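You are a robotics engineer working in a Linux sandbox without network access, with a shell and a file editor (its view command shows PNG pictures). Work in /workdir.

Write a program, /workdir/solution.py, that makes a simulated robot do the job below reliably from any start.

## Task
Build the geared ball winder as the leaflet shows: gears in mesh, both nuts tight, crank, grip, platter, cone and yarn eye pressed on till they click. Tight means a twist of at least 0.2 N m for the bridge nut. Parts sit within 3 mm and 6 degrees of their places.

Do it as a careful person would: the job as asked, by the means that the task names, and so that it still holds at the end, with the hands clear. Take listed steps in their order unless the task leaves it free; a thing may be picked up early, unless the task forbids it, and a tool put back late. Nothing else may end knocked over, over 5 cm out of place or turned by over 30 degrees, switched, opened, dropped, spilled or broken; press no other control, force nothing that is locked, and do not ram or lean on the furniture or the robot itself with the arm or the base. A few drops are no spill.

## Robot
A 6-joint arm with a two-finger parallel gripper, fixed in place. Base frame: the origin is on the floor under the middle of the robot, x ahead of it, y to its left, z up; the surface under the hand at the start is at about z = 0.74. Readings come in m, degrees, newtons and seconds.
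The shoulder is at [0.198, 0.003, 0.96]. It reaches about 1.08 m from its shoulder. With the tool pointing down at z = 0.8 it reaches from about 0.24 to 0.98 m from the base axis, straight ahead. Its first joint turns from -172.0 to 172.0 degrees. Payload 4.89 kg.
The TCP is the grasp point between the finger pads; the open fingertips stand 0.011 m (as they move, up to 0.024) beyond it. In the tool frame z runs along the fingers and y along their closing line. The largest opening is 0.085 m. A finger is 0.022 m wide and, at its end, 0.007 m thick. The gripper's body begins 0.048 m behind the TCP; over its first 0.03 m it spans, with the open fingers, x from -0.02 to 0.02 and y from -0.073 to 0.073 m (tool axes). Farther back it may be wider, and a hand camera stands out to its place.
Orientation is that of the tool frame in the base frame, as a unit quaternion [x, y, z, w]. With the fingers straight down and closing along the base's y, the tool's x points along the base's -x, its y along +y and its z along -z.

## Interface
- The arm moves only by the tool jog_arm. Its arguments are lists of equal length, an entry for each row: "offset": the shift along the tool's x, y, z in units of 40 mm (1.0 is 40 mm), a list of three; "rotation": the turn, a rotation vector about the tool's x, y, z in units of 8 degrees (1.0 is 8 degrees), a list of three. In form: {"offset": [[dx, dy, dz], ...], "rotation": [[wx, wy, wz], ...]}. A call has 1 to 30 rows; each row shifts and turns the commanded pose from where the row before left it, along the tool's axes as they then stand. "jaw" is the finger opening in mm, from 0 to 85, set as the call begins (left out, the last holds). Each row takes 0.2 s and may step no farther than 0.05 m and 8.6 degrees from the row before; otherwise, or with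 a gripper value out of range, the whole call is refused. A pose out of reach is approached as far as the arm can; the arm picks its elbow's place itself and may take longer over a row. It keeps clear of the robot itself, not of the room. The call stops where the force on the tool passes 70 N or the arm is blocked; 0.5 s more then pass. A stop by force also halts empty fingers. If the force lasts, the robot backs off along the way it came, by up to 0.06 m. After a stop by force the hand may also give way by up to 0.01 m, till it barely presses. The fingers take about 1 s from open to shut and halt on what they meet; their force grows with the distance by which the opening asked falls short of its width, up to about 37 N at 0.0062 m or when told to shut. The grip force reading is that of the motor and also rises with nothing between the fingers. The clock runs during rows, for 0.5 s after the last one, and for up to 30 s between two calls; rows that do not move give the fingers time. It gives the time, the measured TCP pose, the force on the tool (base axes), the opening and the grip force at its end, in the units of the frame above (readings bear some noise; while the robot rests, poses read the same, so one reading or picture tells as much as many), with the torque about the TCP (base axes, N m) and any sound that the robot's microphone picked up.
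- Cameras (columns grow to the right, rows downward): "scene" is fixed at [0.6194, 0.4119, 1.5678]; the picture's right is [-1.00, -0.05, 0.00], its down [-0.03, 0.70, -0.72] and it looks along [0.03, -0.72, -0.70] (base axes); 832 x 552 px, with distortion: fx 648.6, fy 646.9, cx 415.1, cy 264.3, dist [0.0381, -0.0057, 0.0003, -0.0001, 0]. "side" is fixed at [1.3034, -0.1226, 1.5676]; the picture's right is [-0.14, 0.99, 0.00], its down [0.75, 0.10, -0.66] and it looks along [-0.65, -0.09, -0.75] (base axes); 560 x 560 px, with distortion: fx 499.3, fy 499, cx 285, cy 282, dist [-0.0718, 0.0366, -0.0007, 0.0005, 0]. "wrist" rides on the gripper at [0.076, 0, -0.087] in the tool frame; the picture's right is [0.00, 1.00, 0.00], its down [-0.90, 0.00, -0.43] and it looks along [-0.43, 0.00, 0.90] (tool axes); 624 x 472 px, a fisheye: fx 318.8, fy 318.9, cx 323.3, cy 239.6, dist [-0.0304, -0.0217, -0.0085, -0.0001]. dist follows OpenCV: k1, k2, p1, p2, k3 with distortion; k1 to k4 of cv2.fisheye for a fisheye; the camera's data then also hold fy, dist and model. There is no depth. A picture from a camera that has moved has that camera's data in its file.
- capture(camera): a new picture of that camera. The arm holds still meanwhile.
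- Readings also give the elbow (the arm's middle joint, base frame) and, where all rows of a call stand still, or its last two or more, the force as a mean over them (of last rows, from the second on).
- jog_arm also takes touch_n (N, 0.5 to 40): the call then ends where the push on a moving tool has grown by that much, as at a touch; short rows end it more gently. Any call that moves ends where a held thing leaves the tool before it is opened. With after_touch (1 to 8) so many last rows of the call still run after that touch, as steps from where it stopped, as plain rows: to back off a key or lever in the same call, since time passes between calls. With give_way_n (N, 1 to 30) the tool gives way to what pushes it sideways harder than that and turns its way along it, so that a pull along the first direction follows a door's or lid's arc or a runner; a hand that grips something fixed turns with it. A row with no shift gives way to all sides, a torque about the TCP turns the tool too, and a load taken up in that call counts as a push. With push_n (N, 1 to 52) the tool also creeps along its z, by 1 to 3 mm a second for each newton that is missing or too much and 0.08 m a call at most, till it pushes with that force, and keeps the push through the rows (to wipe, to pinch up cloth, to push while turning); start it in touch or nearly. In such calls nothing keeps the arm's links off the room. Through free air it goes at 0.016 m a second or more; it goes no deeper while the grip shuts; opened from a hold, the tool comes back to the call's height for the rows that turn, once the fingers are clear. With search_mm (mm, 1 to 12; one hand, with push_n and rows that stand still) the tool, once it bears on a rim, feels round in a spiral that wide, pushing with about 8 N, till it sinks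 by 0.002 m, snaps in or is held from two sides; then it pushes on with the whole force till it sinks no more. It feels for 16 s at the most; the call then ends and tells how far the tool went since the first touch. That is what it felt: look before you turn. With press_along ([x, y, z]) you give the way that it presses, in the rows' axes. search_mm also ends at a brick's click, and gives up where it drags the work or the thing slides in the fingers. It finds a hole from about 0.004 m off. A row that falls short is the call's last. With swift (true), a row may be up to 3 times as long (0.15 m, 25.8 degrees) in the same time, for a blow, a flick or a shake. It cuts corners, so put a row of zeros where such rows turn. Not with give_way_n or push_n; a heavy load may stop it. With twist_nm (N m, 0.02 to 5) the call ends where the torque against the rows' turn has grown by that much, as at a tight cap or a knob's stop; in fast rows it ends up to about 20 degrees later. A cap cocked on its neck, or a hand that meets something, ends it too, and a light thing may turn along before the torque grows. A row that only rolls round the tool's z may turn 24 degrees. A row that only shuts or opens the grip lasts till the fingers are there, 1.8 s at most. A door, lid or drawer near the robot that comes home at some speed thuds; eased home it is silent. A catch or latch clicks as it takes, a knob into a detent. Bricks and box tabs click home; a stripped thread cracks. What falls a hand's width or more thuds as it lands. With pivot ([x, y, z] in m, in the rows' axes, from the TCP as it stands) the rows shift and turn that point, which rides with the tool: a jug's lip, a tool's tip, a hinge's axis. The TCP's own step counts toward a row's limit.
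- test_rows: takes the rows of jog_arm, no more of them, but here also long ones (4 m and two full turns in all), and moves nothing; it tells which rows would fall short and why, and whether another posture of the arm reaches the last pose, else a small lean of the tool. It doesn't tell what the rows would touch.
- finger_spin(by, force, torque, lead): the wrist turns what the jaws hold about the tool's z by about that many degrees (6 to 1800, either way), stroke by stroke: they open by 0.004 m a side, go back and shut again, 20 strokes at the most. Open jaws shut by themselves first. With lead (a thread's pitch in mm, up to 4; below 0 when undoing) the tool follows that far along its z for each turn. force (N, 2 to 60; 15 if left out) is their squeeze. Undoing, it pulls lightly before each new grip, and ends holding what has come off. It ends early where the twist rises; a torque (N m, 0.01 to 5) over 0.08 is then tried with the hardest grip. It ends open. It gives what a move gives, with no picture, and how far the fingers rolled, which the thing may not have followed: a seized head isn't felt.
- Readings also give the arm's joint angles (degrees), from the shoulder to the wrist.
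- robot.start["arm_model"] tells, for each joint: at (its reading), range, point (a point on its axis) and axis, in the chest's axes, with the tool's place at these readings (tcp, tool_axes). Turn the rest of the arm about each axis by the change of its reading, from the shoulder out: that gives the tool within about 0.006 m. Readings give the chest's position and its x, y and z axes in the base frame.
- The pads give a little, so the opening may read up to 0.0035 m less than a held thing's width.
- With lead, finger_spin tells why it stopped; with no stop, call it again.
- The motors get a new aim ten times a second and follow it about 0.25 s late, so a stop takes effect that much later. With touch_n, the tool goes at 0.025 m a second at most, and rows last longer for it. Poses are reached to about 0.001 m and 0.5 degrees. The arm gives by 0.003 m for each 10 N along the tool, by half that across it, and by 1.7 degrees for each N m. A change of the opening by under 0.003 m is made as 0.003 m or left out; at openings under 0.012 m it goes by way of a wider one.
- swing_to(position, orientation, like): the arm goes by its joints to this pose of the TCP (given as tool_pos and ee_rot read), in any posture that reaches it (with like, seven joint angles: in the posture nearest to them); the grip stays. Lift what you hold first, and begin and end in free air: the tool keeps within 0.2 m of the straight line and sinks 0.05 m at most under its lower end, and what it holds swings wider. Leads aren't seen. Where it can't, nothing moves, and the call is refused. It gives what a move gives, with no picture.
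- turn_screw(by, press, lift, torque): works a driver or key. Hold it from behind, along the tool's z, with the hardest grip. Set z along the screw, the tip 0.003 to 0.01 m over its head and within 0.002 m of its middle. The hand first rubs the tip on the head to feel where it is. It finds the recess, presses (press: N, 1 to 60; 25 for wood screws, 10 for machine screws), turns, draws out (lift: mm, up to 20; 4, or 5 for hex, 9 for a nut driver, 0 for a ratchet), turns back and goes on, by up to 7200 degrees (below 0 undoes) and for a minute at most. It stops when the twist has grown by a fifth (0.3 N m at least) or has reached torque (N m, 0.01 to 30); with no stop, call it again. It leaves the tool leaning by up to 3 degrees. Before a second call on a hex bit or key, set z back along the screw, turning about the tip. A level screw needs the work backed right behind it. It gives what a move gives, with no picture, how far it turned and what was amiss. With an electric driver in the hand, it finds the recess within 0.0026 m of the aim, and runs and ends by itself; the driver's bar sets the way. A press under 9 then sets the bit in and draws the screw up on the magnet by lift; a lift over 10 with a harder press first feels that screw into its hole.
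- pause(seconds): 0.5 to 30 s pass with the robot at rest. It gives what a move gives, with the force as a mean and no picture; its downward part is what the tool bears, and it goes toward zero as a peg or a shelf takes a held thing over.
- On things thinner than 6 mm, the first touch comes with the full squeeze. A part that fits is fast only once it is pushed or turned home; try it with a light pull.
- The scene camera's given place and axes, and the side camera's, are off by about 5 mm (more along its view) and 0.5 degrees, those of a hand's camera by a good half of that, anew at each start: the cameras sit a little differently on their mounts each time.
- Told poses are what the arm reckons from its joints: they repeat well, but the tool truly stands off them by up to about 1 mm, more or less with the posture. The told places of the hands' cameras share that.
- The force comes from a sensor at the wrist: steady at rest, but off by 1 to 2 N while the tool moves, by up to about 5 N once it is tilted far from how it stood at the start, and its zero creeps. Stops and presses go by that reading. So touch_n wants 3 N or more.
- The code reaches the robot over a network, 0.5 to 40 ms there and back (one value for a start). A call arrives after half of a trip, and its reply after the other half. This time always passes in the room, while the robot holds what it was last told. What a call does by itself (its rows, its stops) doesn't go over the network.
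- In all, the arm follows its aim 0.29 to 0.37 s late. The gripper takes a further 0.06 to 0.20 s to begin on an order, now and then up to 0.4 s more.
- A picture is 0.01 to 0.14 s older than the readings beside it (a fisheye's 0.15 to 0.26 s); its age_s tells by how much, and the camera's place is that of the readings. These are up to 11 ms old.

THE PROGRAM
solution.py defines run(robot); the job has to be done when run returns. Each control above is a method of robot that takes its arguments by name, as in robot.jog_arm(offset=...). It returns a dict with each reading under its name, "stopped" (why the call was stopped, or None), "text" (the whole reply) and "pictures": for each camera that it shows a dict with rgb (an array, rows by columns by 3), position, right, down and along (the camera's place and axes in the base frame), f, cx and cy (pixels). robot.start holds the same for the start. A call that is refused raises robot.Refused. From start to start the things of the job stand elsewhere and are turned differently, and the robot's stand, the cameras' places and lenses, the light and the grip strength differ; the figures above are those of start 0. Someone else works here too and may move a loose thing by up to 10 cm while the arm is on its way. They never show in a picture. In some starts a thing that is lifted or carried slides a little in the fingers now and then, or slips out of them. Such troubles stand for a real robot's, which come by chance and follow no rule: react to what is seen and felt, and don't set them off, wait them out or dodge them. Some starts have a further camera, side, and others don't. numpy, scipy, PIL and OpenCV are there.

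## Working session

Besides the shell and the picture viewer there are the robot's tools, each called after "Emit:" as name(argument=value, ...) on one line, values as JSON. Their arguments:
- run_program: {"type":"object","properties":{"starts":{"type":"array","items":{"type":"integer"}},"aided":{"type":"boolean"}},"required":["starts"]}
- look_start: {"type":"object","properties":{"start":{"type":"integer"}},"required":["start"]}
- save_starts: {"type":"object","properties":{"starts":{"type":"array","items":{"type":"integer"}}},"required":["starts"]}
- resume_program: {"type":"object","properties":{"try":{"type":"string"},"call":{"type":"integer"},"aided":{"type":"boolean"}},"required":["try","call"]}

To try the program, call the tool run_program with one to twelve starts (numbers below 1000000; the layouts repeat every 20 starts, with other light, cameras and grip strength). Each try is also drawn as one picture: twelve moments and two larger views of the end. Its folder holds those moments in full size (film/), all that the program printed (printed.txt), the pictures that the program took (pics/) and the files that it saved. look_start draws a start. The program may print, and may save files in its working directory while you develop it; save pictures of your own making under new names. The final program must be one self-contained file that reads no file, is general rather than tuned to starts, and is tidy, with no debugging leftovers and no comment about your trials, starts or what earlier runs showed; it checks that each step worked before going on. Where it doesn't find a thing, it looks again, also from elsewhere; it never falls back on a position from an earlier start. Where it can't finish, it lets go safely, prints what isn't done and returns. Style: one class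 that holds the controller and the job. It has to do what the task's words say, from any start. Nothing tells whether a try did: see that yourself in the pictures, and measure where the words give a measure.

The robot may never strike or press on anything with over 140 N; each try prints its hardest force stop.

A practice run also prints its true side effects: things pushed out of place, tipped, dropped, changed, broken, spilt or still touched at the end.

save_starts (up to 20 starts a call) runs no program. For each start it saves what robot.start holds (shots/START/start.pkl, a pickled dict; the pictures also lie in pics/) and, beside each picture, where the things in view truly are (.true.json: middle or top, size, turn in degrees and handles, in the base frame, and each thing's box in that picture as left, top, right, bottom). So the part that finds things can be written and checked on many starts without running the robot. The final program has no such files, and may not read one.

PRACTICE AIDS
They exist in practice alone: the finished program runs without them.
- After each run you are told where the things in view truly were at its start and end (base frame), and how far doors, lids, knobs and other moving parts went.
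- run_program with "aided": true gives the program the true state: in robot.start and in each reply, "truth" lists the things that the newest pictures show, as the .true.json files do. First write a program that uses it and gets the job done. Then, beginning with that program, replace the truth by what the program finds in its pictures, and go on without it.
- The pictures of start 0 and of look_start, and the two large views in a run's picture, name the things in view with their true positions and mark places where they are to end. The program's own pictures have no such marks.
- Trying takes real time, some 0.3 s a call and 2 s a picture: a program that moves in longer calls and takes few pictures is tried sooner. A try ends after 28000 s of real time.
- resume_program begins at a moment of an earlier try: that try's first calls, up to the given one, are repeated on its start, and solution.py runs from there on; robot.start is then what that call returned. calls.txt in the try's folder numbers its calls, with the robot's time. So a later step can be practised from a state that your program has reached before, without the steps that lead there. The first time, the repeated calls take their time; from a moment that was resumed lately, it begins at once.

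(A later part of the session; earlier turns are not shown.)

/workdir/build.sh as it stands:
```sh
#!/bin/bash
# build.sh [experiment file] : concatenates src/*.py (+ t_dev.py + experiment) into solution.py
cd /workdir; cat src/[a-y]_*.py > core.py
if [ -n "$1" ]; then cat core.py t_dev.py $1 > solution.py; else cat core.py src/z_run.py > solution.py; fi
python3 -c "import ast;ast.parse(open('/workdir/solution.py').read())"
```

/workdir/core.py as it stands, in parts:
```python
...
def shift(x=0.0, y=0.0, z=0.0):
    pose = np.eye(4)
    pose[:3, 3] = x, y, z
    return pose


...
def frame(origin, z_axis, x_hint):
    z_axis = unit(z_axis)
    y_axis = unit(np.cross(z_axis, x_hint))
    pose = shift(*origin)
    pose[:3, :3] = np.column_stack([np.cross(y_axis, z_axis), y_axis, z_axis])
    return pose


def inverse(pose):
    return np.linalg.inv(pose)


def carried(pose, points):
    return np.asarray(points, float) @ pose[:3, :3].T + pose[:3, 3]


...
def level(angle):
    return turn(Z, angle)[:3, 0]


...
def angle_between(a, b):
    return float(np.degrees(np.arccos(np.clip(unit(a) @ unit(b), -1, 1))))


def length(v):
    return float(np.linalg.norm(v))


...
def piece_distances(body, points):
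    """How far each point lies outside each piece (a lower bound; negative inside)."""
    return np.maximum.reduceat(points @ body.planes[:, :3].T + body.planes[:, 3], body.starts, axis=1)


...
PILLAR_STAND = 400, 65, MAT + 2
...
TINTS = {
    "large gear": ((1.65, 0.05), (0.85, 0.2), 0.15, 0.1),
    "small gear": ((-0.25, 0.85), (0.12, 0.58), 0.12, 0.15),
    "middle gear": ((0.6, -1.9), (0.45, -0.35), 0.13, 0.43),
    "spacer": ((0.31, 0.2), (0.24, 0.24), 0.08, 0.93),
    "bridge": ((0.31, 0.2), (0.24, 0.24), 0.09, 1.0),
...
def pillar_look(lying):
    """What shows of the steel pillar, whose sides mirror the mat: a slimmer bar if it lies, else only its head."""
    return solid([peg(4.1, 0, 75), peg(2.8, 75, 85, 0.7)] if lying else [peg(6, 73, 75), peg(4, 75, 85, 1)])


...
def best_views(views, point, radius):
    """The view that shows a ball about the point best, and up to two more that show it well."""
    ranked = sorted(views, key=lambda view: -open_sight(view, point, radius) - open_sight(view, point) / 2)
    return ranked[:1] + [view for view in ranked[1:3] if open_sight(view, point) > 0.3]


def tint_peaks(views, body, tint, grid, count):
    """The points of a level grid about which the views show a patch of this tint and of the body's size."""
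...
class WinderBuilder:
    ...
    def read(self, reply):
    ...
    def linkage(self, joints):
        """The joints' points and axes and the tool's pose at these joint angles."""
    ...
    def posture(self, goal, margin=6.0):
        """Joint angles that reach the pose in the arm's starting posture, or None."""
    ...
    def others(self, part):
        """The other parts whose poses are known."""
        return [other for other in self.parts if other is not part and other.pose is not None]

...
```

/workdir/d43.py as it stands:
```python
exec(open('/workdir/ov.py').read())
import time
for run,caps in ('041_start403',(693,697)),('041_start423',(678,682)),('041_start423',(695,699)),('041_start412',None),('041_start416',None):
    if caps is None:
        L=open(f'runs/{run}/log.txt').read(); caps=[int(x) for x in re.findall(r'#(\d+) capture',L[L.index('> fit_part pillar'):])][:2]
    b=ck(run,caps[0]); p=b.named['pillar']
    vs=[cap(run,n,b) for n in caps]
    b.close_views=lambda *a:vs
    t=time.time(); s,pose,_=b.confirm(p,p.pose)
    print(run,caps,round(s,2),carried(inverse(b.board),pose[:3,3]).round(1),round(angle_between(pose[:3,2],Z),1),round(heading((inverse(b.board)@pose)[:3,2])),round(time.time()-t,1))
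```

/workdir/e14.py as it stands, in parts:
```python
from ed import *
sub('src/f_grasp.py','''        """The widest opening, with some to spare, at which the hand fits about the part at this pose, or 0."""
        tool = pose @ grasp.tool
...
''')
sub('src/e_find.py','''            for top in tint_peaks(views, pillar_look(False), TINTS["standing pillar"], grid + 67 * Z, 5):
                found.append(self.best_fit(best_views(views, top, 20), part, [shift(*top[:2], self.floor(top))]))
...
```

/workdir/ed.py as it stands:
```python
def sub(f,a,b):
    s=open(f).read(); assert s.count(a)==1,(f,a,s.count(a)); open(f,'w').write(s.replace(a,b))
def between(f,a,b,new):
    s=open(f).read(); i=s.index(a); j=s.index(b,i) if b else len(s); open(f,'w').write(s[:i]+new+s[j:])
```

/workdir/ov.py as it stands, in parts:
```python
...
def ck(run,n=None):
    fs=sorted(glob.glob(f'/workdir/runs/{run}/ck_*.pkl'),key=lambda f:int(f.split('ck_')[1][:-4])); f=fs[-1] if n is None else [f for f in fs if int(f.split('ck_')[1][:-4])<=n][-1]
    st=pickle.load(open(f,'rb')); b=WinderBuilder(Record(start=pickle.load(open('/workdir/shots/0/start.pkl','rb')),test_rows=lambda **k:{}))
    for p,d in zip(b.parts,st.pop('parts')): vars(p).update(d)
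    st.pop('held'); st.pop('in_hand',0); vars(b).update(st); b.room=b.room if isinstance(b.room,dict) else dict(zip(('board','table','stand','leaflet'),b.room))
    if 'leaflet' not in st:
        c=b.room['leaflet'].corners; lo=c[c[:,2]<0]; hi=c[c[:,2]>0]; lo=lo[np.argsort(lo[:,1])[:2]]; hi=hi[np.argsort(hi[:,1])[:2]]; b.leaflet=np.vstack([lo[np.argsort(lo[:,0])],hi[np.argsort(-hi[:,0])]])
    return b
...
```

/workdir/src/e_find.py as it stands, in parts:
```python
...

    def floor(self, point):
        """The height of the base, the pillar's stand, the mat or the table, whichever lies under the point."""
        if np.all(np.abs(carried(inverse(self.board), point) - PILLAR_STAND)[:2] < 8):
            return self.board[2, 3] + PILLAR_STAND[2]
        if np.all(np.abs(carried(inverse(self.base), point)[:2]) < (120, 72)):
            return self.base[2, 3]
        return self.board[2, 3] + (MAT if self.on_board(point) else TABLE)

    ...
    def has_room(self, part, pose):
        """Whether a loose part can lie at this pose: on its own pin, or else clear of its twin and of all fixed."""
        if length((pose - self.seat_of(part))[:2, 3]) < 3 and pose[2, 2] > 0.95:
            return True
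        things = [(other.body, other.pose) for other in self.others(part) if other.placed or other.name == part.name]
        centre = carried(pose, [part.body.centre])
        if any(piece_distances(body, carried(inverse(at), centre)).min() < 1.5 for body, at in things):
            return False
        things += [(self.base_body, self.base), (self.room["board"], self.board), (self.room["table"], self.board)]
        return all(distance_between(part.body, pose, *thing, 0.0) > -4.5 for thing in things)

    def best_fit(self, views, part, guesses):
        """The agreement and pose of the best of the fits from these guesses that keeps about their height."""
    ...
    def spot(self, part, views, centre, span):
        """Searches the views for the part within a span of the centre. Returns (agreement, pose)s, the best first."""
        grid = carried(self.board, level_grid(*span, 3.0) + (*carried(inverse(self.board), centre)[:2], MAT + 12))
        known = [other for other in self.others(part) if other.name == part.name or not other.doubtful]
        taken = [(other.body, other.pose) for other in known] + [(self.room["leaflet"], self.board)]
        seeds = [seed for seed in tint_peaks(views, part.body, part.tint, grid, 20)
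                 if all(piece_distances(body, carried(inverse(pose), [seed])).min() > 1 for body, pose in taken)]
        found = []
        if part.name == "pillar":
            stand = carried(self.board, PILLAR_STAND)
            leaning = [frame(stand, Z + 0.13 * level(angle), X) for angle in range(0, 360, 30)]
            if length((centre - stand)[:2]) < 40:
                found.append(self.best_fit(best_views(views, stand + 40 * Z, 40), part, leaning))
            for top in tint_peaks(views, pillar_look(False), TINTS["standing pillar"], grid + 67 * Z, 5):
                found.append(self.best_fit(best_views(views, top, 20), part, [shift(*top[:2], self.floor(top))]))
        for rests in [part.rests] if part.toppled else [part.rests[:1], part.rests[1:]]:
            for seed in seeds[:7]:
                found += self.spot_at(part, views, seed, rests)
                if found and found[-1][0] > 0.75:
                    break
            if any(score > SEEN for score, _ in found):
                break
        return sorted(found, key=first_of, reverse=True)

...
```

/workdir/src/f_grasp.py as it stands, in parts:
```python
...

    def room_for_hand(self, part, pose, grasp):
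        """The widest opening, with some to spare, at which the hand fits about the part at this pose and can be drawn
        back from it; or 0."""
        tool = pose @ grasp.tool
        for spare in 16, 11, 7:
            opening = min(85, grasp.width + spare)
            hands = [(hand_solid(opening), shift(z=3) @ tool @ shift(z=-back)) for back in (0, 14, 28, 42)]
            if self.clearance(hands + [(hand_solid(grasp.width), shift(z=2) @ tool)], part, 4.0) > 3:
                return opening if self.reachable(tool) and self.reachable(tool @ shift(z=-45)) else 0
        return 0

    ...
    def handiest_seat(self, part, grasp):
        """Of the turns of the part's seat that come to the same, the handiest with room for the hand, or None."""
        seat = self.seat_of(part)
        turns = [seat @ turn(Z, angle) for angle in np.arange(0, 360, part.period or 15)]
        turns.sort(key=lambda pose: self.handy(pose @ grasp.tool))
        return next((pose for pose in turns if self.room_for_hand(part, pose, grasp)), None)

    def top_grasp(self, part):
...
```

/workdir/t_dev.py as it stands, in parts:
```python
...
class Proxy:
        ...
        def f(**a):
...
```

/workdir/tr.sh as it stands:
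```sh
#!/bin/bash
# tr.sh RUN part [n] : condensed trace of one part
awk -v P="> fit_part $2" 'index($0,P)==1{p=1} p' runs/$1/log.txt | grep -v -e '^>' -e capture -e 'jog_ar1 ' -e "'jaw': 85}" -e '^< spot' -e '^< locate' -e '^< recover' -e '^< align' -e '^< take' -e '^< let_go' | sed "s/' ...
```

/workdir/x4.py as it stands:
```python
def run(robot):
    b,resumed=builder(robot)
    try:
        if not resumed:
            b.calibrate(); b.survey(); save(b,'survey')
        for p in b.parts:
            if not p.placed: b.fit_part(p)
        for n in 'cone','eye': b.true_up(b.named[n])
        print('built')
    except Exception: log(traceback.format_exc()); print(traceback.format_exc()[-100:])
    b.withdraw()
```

```bash
cd /workdir && cat > e15.py <<'E'
from ed import *
sub('src/e_find.py','''            stand = carried(self.board, PILLAR_STAND)
            leaning = [frame(stand, Z + 0.13 * level(angle), X) for angle in range(0, 360, 30)]
            if length((centre - stand)[:2]) < 40:
                found.append(self.best_fit(best_views(views, stand + 40 * Z, 40), part, leaning))
            for top in tint_peaks(views, pillar_look(False), TINTS["standing pillar"], grid + 67 * Z, 5):
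                found.append(self.best_fit(best_views(views, top, 20), part, [shift(*top[:2], self.floor(top))]))
''','''            stand = carried(self.board, PILLAR_STAND)
            in_stand = [shift(*stand)] + [frame(stand, Z + 0.13 * level(angle), X) for angle in range(0, 360, 30)]
            if np.all(np.abs(carried(inverse(self.board), centre) - PILLAR_STAND)[:2] < span):
                found.append(self.best_fit(best_views(views, stand + 40 * Z, 40), part, in_stand))
            for top in tint_peaks(views, pillar_look(False), TINTS["standing pillar"], grid + 67 * Z, 5):
                if length((top - stand)[:2]) > 21:
                    found.append(self.best_fit(best_views(views, top, 20), part, [shift(*top[:2], self.floor(top))]))
''')
sub('src/f_grasp.py','''    def room_for_hand(self, part, pose, grasp):''','''    def room_for_hand(self, part, pose, grasp, margin=3.0):''')
sub('src/f_grasp.py',''', part, 4.0) > 3:''',''', part, 4.0) > margin:''')
sub('src/f_grasp.py','''        """Of the turns of the part's seat that come to the same, the handiest with room for the hand, or None."""
''','''        """Of the turns of the part's seat that come to the same, the handiest with room for the hand, or None. Once
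        the part is held, scant room will do where there is no other."""
''')
sub('src/f_grasp.py','''        return next((pose for pose in turns if self.room_for_hand(part, pose, grasp)), None)
''','''        options = itertools.product((3.0, 1.0) if self.held else (3.0,), turns)
        return next((pose for margin, pose in options if self.room_for_hand(part, pose, grasp, margin)), None)
''')
E
python3 e15.py; ./build.sh x4.py; grep -n "def level_grid" -A5 src/*.py; OMP_NUM_THREADS=1 python3 d43.py; cat d38.py
```

```text
src/a_geom.py:107:def level_grid(half_length, half_width, spacing):
src/a_geom.py-108-    x, y = np.meshgrid(*(np.arange(-half, half + 1, spacing) for half in (half_length, half_width)))
src/a_geom.py-109-    return np.dstack([x, y, 0 * x])
src/a_geom.py-110-
src/a_geom.py-111-
src/a_geom.py-112-def around(piece, count):
041_start403 (693, 697) 0.63 [399.5  63.3 -18.1] 8.9 43 4.4
041_start423 (678, 682) 0.71 [399.1  61.9 -17.8] 11.7 43 4.4
041_start423 (695, 699) 0.61 [410.2  72.1 -21. ] 0.0 -69 9.3
041_start412 [497, 501] 0.68 [399.7  66.3 -19. ] 0.0 29 4.3
041_start416 [545, 549] 0.7 [400.1  64.4 -19. ] 0.0 19 0.2
"""replays the first confirm after each drop and compares with the log"""
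exec(open('/workdir/ov.py').read())
for run in sys.argv[1:]:
    L=open(f'runs/{run}/log.txt').read()
    for m in re.finditer(r'!! DROP (.*) at \[(.*)\]',L):
        seg=L[m.start():]; c0=re.search(r'< confirm \d+s \w+ ([\d.]+) \[(.*?)\] tilt([\d.]+)',seg)
        if not c0: continue
        cs=[int(x) for x in re.findall(r'#(\d+) capture',seg[:c0.start()])][-2:]; b=ck(run,cs[0]); p=next(q for q in b.parts if q.name==m.group(1) and not q.placed); p.toppled=True
        V=[b.among_placed(cap(run,n,b)) for n in cs]; c=carried(b.base,[float(x) for x in m.group(2).split()]); t=time.time()
        p.pose=None; r=b.spot(p,V,c,(130,130)); old=float(c0.group(1)); at=np.array(c0.group(2).split(),float)
        s,d=(r[0][0],length(carried(inverse(b.base),r[0][1][:3,3])-at)) if r else (0,99)
        print('DIFF' if (abs(s-old)>0.1 or d>4) and max(s,old)>0.45 else 'same',run,p.name,cs,f'{time.time()-t:.0f}s old {old} t{c0.group(3)} new {s:.2f} t{angle_between(r[0][1][:3,2],Z) if r else 0:.0f} d{d:.0f}',at.round(),flush=True)
```

```bash
cd /workdir && cat > e16.py <<'E'
from ed import *
sub('src/e_find.py','''                if length((top - stand)[:2]) > 21:
                    found.append(self.best_fit(best_views(views, top, 20), part, [shift(*top[:2], self.floor(top))]))
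''','''                found.append(self.best_fit(best_views(views, top, 20), part, [shift(*top[:2], self.floor(top))]))
''')
sub('src/e_find.py','''        things += [(self.base_body, self.base), (self.room["board"], self.board), (self.room["table"], self.board)]
''','''        fixed = ("board", "table") if self.over_stand(pose[:3, 3], 8) else ("board", "table", "stand")
        things += [(self.base_body, self.base)] + [(self.room[name], self.board) for name in fixed]
''')
sub('src/e_find.py','''        if np.all(np.abs(carried(inverse(self.board), point) - PILLAR_STAND)[:2] < 8):
''','''        if self.over_stand(point, 8):
''')
sub('src/e_find.py','''    def floor(self, point):
''','''    def over_stand(self, point, span):
        """Whether the point lies within this span of the hole in the pillar's stand, as seen from above."""
        return np.all(np.abs(carried(inverse(self.board), point) - PILLAR_STAND)[:2] < span)

    def floor(self, point):
''')
sub('src/e_find.py','''            if np.all(np.abs(carried(inverse(self.board), centre) - PILLAR_STAND)[:2] < span):
''','''            if self.over_stand(centre, span):
''')
E
python3 e16.py; ./build.sh x4.py; OMP_NUM_THREADS=1 python3 d43.py; sed -n '/def spot(/,/return sorted/p' src/e_find.py
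```

```text
041_start403 (693, 697) 0.63 [399.5  63.3 -18.1] 8.9 43 4.6
041_start423 (678, 682) 0.71 [399.1  61.9 -17.8] 11.7 43 4.8
041_start423 (695, 699) 0.54 [397.9  62.1 -21.1] 11.7 45 6.2
041_start412 [497, 501] 0.68 [399.7  66.3 -19. ] 0.0 29 4.3
041_start416 [545, 549] 0.7 [400.1  64.4 -19. ] 0.0 19 0.2
    def spot(self, part, views, centre, span):
        """Searches the views for the part within a span of the centre. Returns (agreement, pose)s, the best first."""
        grid = carried(self.board, level_grid(*span, 3.0) + (*carried(inverse(self.board), centre)[:2], MAT + 12))
        known = [other for other in self.others(part) if other.name == part.name or not other.doubtful]
        taken = [(other.body, other.pose) for other in known] + [(self.room["leaflet"], self.board)]
        seeds = [seed for seed in tint_peaks(views, part.body, part.tint, grid, 20)
                 if all(piece_distances(body, carried(inverse(pose), [seed])).min() > 1 for body, pose in taken)]
        found = []
        if part.name == "pillar":
            stand = carried(self.board, PILLAR_STAND)
            in_stand = [shift(*stand)] + [frame(stand, Z + 0.13 * level(angle), X) for angle in range(0, 360, 30)]
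            if self.over_stand(centre, span):
                found.append(self.best_fit(best_views(views, stand + 40 * Z, 40), part, in_stand))
            for top in tint_peaks(views, pillar_look(False), TINTS["standing pillar"], grid + 67 * Z, 5):
                found.append(self.best_fit(best_views(views, top, 20), part, [shift(*top[:2], self.floor(top))]))
        for rests in [part.rests] if part.toppled else [part.rests[:1], part.rests[1:]]:
            for seed in seeds[:7]:
                found += self.spot_at(part, views, seed, rests)
                if found and found[-1][0] > 0.75:
                    break
            if any(score > SEEN for score, _ in found):
                break
        return sorted(found, key=first_of, reverse=True)
```

```bash
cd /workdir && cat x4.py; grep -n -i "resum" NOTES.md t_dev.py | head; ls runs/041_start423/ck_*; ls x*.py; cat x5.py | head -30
```

```text
def run(robot):
    b,resumed=builder(robot)
    try:
        if not resumed:
            b.calibrate(); b.survey(); save(b,'survey')
        for p in b.parts:
            if not p.placed: b.fit_part(p)
        for n in 'cone','eye': b.true_up(b.named[n])
        print('built')
    except Exception: log(traceback.format_exc()); print(traceback.format_exc()[-100:])
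    b.withdraw()
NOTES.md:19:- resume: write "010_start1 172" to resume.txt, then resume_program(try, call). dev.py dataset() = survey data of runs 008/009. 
t_dev.py:77:        cfg=open('/workdir/resume.txt').read().split(); st=pickle.load(open(f'/workdir/runs/{cfg[0]}/ck_{cfg[1]}.pkl','rb'))
runs/041_start423/ck_105.pkl
runs/041_start423/ck_142.pkl
runs/041_start423/ck_163.pkl
runs/041_start423/ck_185.pkl
runs/041_start423/ck_205.pkl
runs/041_start423/ck_230.pkl
runs/041_start423/ck_255.pkl
runs/041_start423/ck_279.pkl
runs/041_start423/ck_303.pkl
runs/041_start423/ck_328.pkl
runs/041_start423/ck_429.pkl
runs/041_start423/ck_673.pkl
runs/041_start423/ck_83.pkl
x1.py
x2.py
x3.py
x4.py
x5.py
x6.py
x7.py
x8.py
def run(robot):
    b,resumed=builder(robot)
    b.base=b.board=shift(537,-318,768.8)@turn(Z,-135)
    rng=np.random.default_rng(0); t=time.time(); out=[]
    for k in range(400):
        p=carried(b.base,(rng.uniform(-420,520),rng.uniform(-215,130),rng.uniform(0,80)))
        goal=frame(p,-Z,level(rng.uniform(0,360)))@turn(Y,rng.choice([0,30,45,60])*rng.choice([-1,1]))
        j=b.posture(goal)
        if j is None: continue
        route=b.route(goal,1000)
        if not route: continue
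        rows=route[::-1][::len(route)//12+1][::-1]
        steps=np.array([difference(a,c) for a,c in zip([b.aim]+rows,rows)])
        try: r=robot.test_rows(offset=(steps[:,:3]/40).tolist(),rotation=(steps[:,3:]/8).tolist())
        except robot.Refused as e: log('REFUSED',e); continue
        if len(out)<1: log(r)
        out.append((goal,j,r['text'],len(rows),b.reachable(goal)))
        log(len(rows),goal[:3,3].round(),round(angle_between(goal[:3,2],-Z)),j.round(),b.reachable(goal),{k:v for k,v in r.items() if k not in('text',)})
    log(time.time()-t); pickle.dump(out,open('probe.pkl','wb'))
```

```bash
cd /workdir && echo "041_start423 673" > resume.txt
```

```text
(no output)
```

Emit:
resume_program(try="041_start423", call=673)

```text
start 423: the program ran to its end; ended at 1466 s after 181 calls; force stops 0; side effects: none; picture: runs/042_start423/film.png
truly, at the start (base frame, m): large gear middle [0.618, -0.021, 0.766], turned 58.0 degrees; middle gear middle [0.64, -0.138, 0.754], turned -135.0 degrees; small gear middle [0.728, -0.2, 0.766], turned 38.0 degrees; gear bridge middle [0.817, -0.074, 0.76], turned -135.0 degrees; bridge spacer middle [0.519, -0.197, 0.755], turned -73.0 degrees; bridge spacer middle [0.498, -0.122, 0.755], turned -72.0 degrees; guide pillar middle [0.301, -0.647, 0.792], turned -135.0 degrees; bridge nut middle [0.411, -0.278, 0.756], turned -153.0 degrees; bridge nut middle [0.465, -0.18, 0.756], turned -49.0 degrees; winder crank middle [0.211, -0.487, 0.761], turned 105.0 degrees; crank grip middle [0.172, -0.552, 0.76], turned -87.0 degrees; cone platter middle [0.343, -0.465, 0.758], turned -57.0 degrees; winding cone middle [0.425, -0.751, 0.761], turned -103.0 degrees; yarn eye middle [0.295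, -0.398, 0.756], turned 141.0 degrees; ball winder kit board middle [0.506, -0.286, 0.753], turned -135.0 degrees; ball winder base middle [0.537, -0.318, 0.777], turned -135.0 degrees
truly, at the end (base frame, m): large gear middle [0.58, -0.276, 0.789], turned 32.0 degrees; middle gear middle [0.531, -0.325, 0.777], turned -100.0 degrees; small gear middle [0.5, -0.356, 0.789], turned 9.0 degrees; gear bridge middle [0.53, -0.325, 0.787], turned -135.0 degrees; bridge spacer middle [0.492, -0.285, 0.776], turned -90.0 degrees; bridge spacer middle [0.571, -0.365, 0.776], turned -90.0 degrees; guide pillar middle [0.426, -0.353, 0.795], turned -103.0 degrees; bridge nut middle [0.57, -0.365, 0.799], turned 164.0 degrees; bridge nut middle [0.491, -0.285, 0.799], turned -106.0 degrees; winder crank middle [0.597, -0.26, 0.81], turned -136.0 degrees; crank grip middle [0.617, -0.24, 0.827], turned -71.0 degrees; cone platter middle [0.5, -0.356, 0.808], turned -33.0 degrees; winding cone middle [0.498, -0.358, 0.846], turned -136.0 degrees; yarn eye middle [0.426, -0.353, 0.845], turned 45.0 degrees; ball winder kit board middle [0.506, -0.286, 0.753], turned -135.0 degrees; ball winder base middle [0.538, -0.318, 0.777], turned -135.0 degrees
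built
```

```bash
cd /workdir && W=140 ./tr.sh 042_start423 pillar 40 | grep -E '^<' | head -12; cat > d45.py <<'E'
exec(open('/workdir/ov.py').read())
res=[]
for run in sys.argv[1:]:
    if not os.path.exists(f'runs/{run}/tools.txt'): continue
    cks=sorted(int(f.split('ck_')[1][:-4]) for f in glob.glob(f'runs/{run}/ck_*.pkl')); cur=None
    st=pickle.load(open(f'shots/0/start.pkl','rb'))
    for l in open(f'runs/{run}/tools.txt'):
        r=l.split(); n=int(r[0]); tool=np.array(r[2:],float).reshape(4,4)
        if n<cks[0] or angle_between(tool[:3,2],-Z)<35: continue
        k=max(c for c in cks if c<=n)
        if k!=cur: b=ck(run,n); cur=k
        j=b.posture(tool,-30)
        if j is None: continue
        pts=np.vstack([b.linkage(j)[0][3:],tool[:3,3]])
        segs=[np.linspace(a,c,8) for a,c in zip(pts,pts[1:])][:3]
        now=[q for q in b.parts if not q.placed][0] if not all(q.placed for q in b.parts) else None
        d=min((piece_distances(q.body,carried(inverse(q.pose),s)).min(),i,q.name) for q in b.others(now) for i,s in enumerate(segs))
        res.append((round(float(d[0])),d[1],d[2],run,n,round(angle_between(tool[:3,2],-Z)),[round(length(p-tool[:3,3])) for p in pts[:-1]]))
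for r in sorted(res)[:10]: print(r)
print(len(res))
E
OMP_NUM_THREADS=1 python3 d45.py $(cd runs; ls -d 035_* 036_* 041_*)
```

```text
< confirm 14s True 0.69 [399.04  61.24 -17.76] tilt11.4 yaw132.5  
< top_grasp 0s 28 
< close_on 8s  sup 0.78
< check_hand 1s in_hand [ 0.34 -0.07 69.08] axis[-0.01  0.   -1.  ] x119.5 sup 0.77  n43 
< check_hand 2s in_hand [ 0.39  0.06 69.3 ] axis[-0.01 -0.   -1.  ] x119.0 sup 0.67  n85 
< hover 9s  
< insert 2s over 0.1 [102.93 -54.15 -15.89] tilt0.4 yaw150.4 
< check_seat 2s doubt False off [ 0.2 -0.1 -0.9] turned 0.3 [103.18 -54.05 -16.88] tilt0.3 yaw150.9  sup 0.54 0.48 0.45 0.48 0.49
< fit_part 40s  
< confirm 8s True 0.82 [ 243.75 -114.41   -7.97] tilt108.5 yaw-84.3  
< righting 2s 34 leans 45 45 cost 8.5 [ 236.34 -113.99  -18.16] tilt18.4 yaw134.6 
< close_on 5s  sup 0.85
(58, 2, 'pillar', '041_start403', 375, 46, [496, 282, 262, 142])
(58, 2, 'pillar', '041_start403', 646, 63, [438, 296, 262, 142])
(59, 2, 'cone', '035_start202', 508, 45, [591, 206, 262, 142])
(60, 2, 'cone', '035_start202', 514, 45, [593, 208, 262, 142])
(61, 2, 'cone', '035_start210', 447, 45, [591, 203, 262, 142])
(68, 2, 'pillar', '041_start423', 631, 64, [439, 301, 262, 142])
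(69, 2, 'pillar', '035_start200', 552, 45, [465, 290, 262, 142])
(69, 2, 'pillar', '036_start223', 852, 45, [579, 208, 262, 142])
(70, 2, 'pillar', '036_start220', 487, 45, [466, 290, 262, 142])
(70, 2, 'pillar', '041_start403', 1387, 45, [579, 208, 262, 142])
285
```

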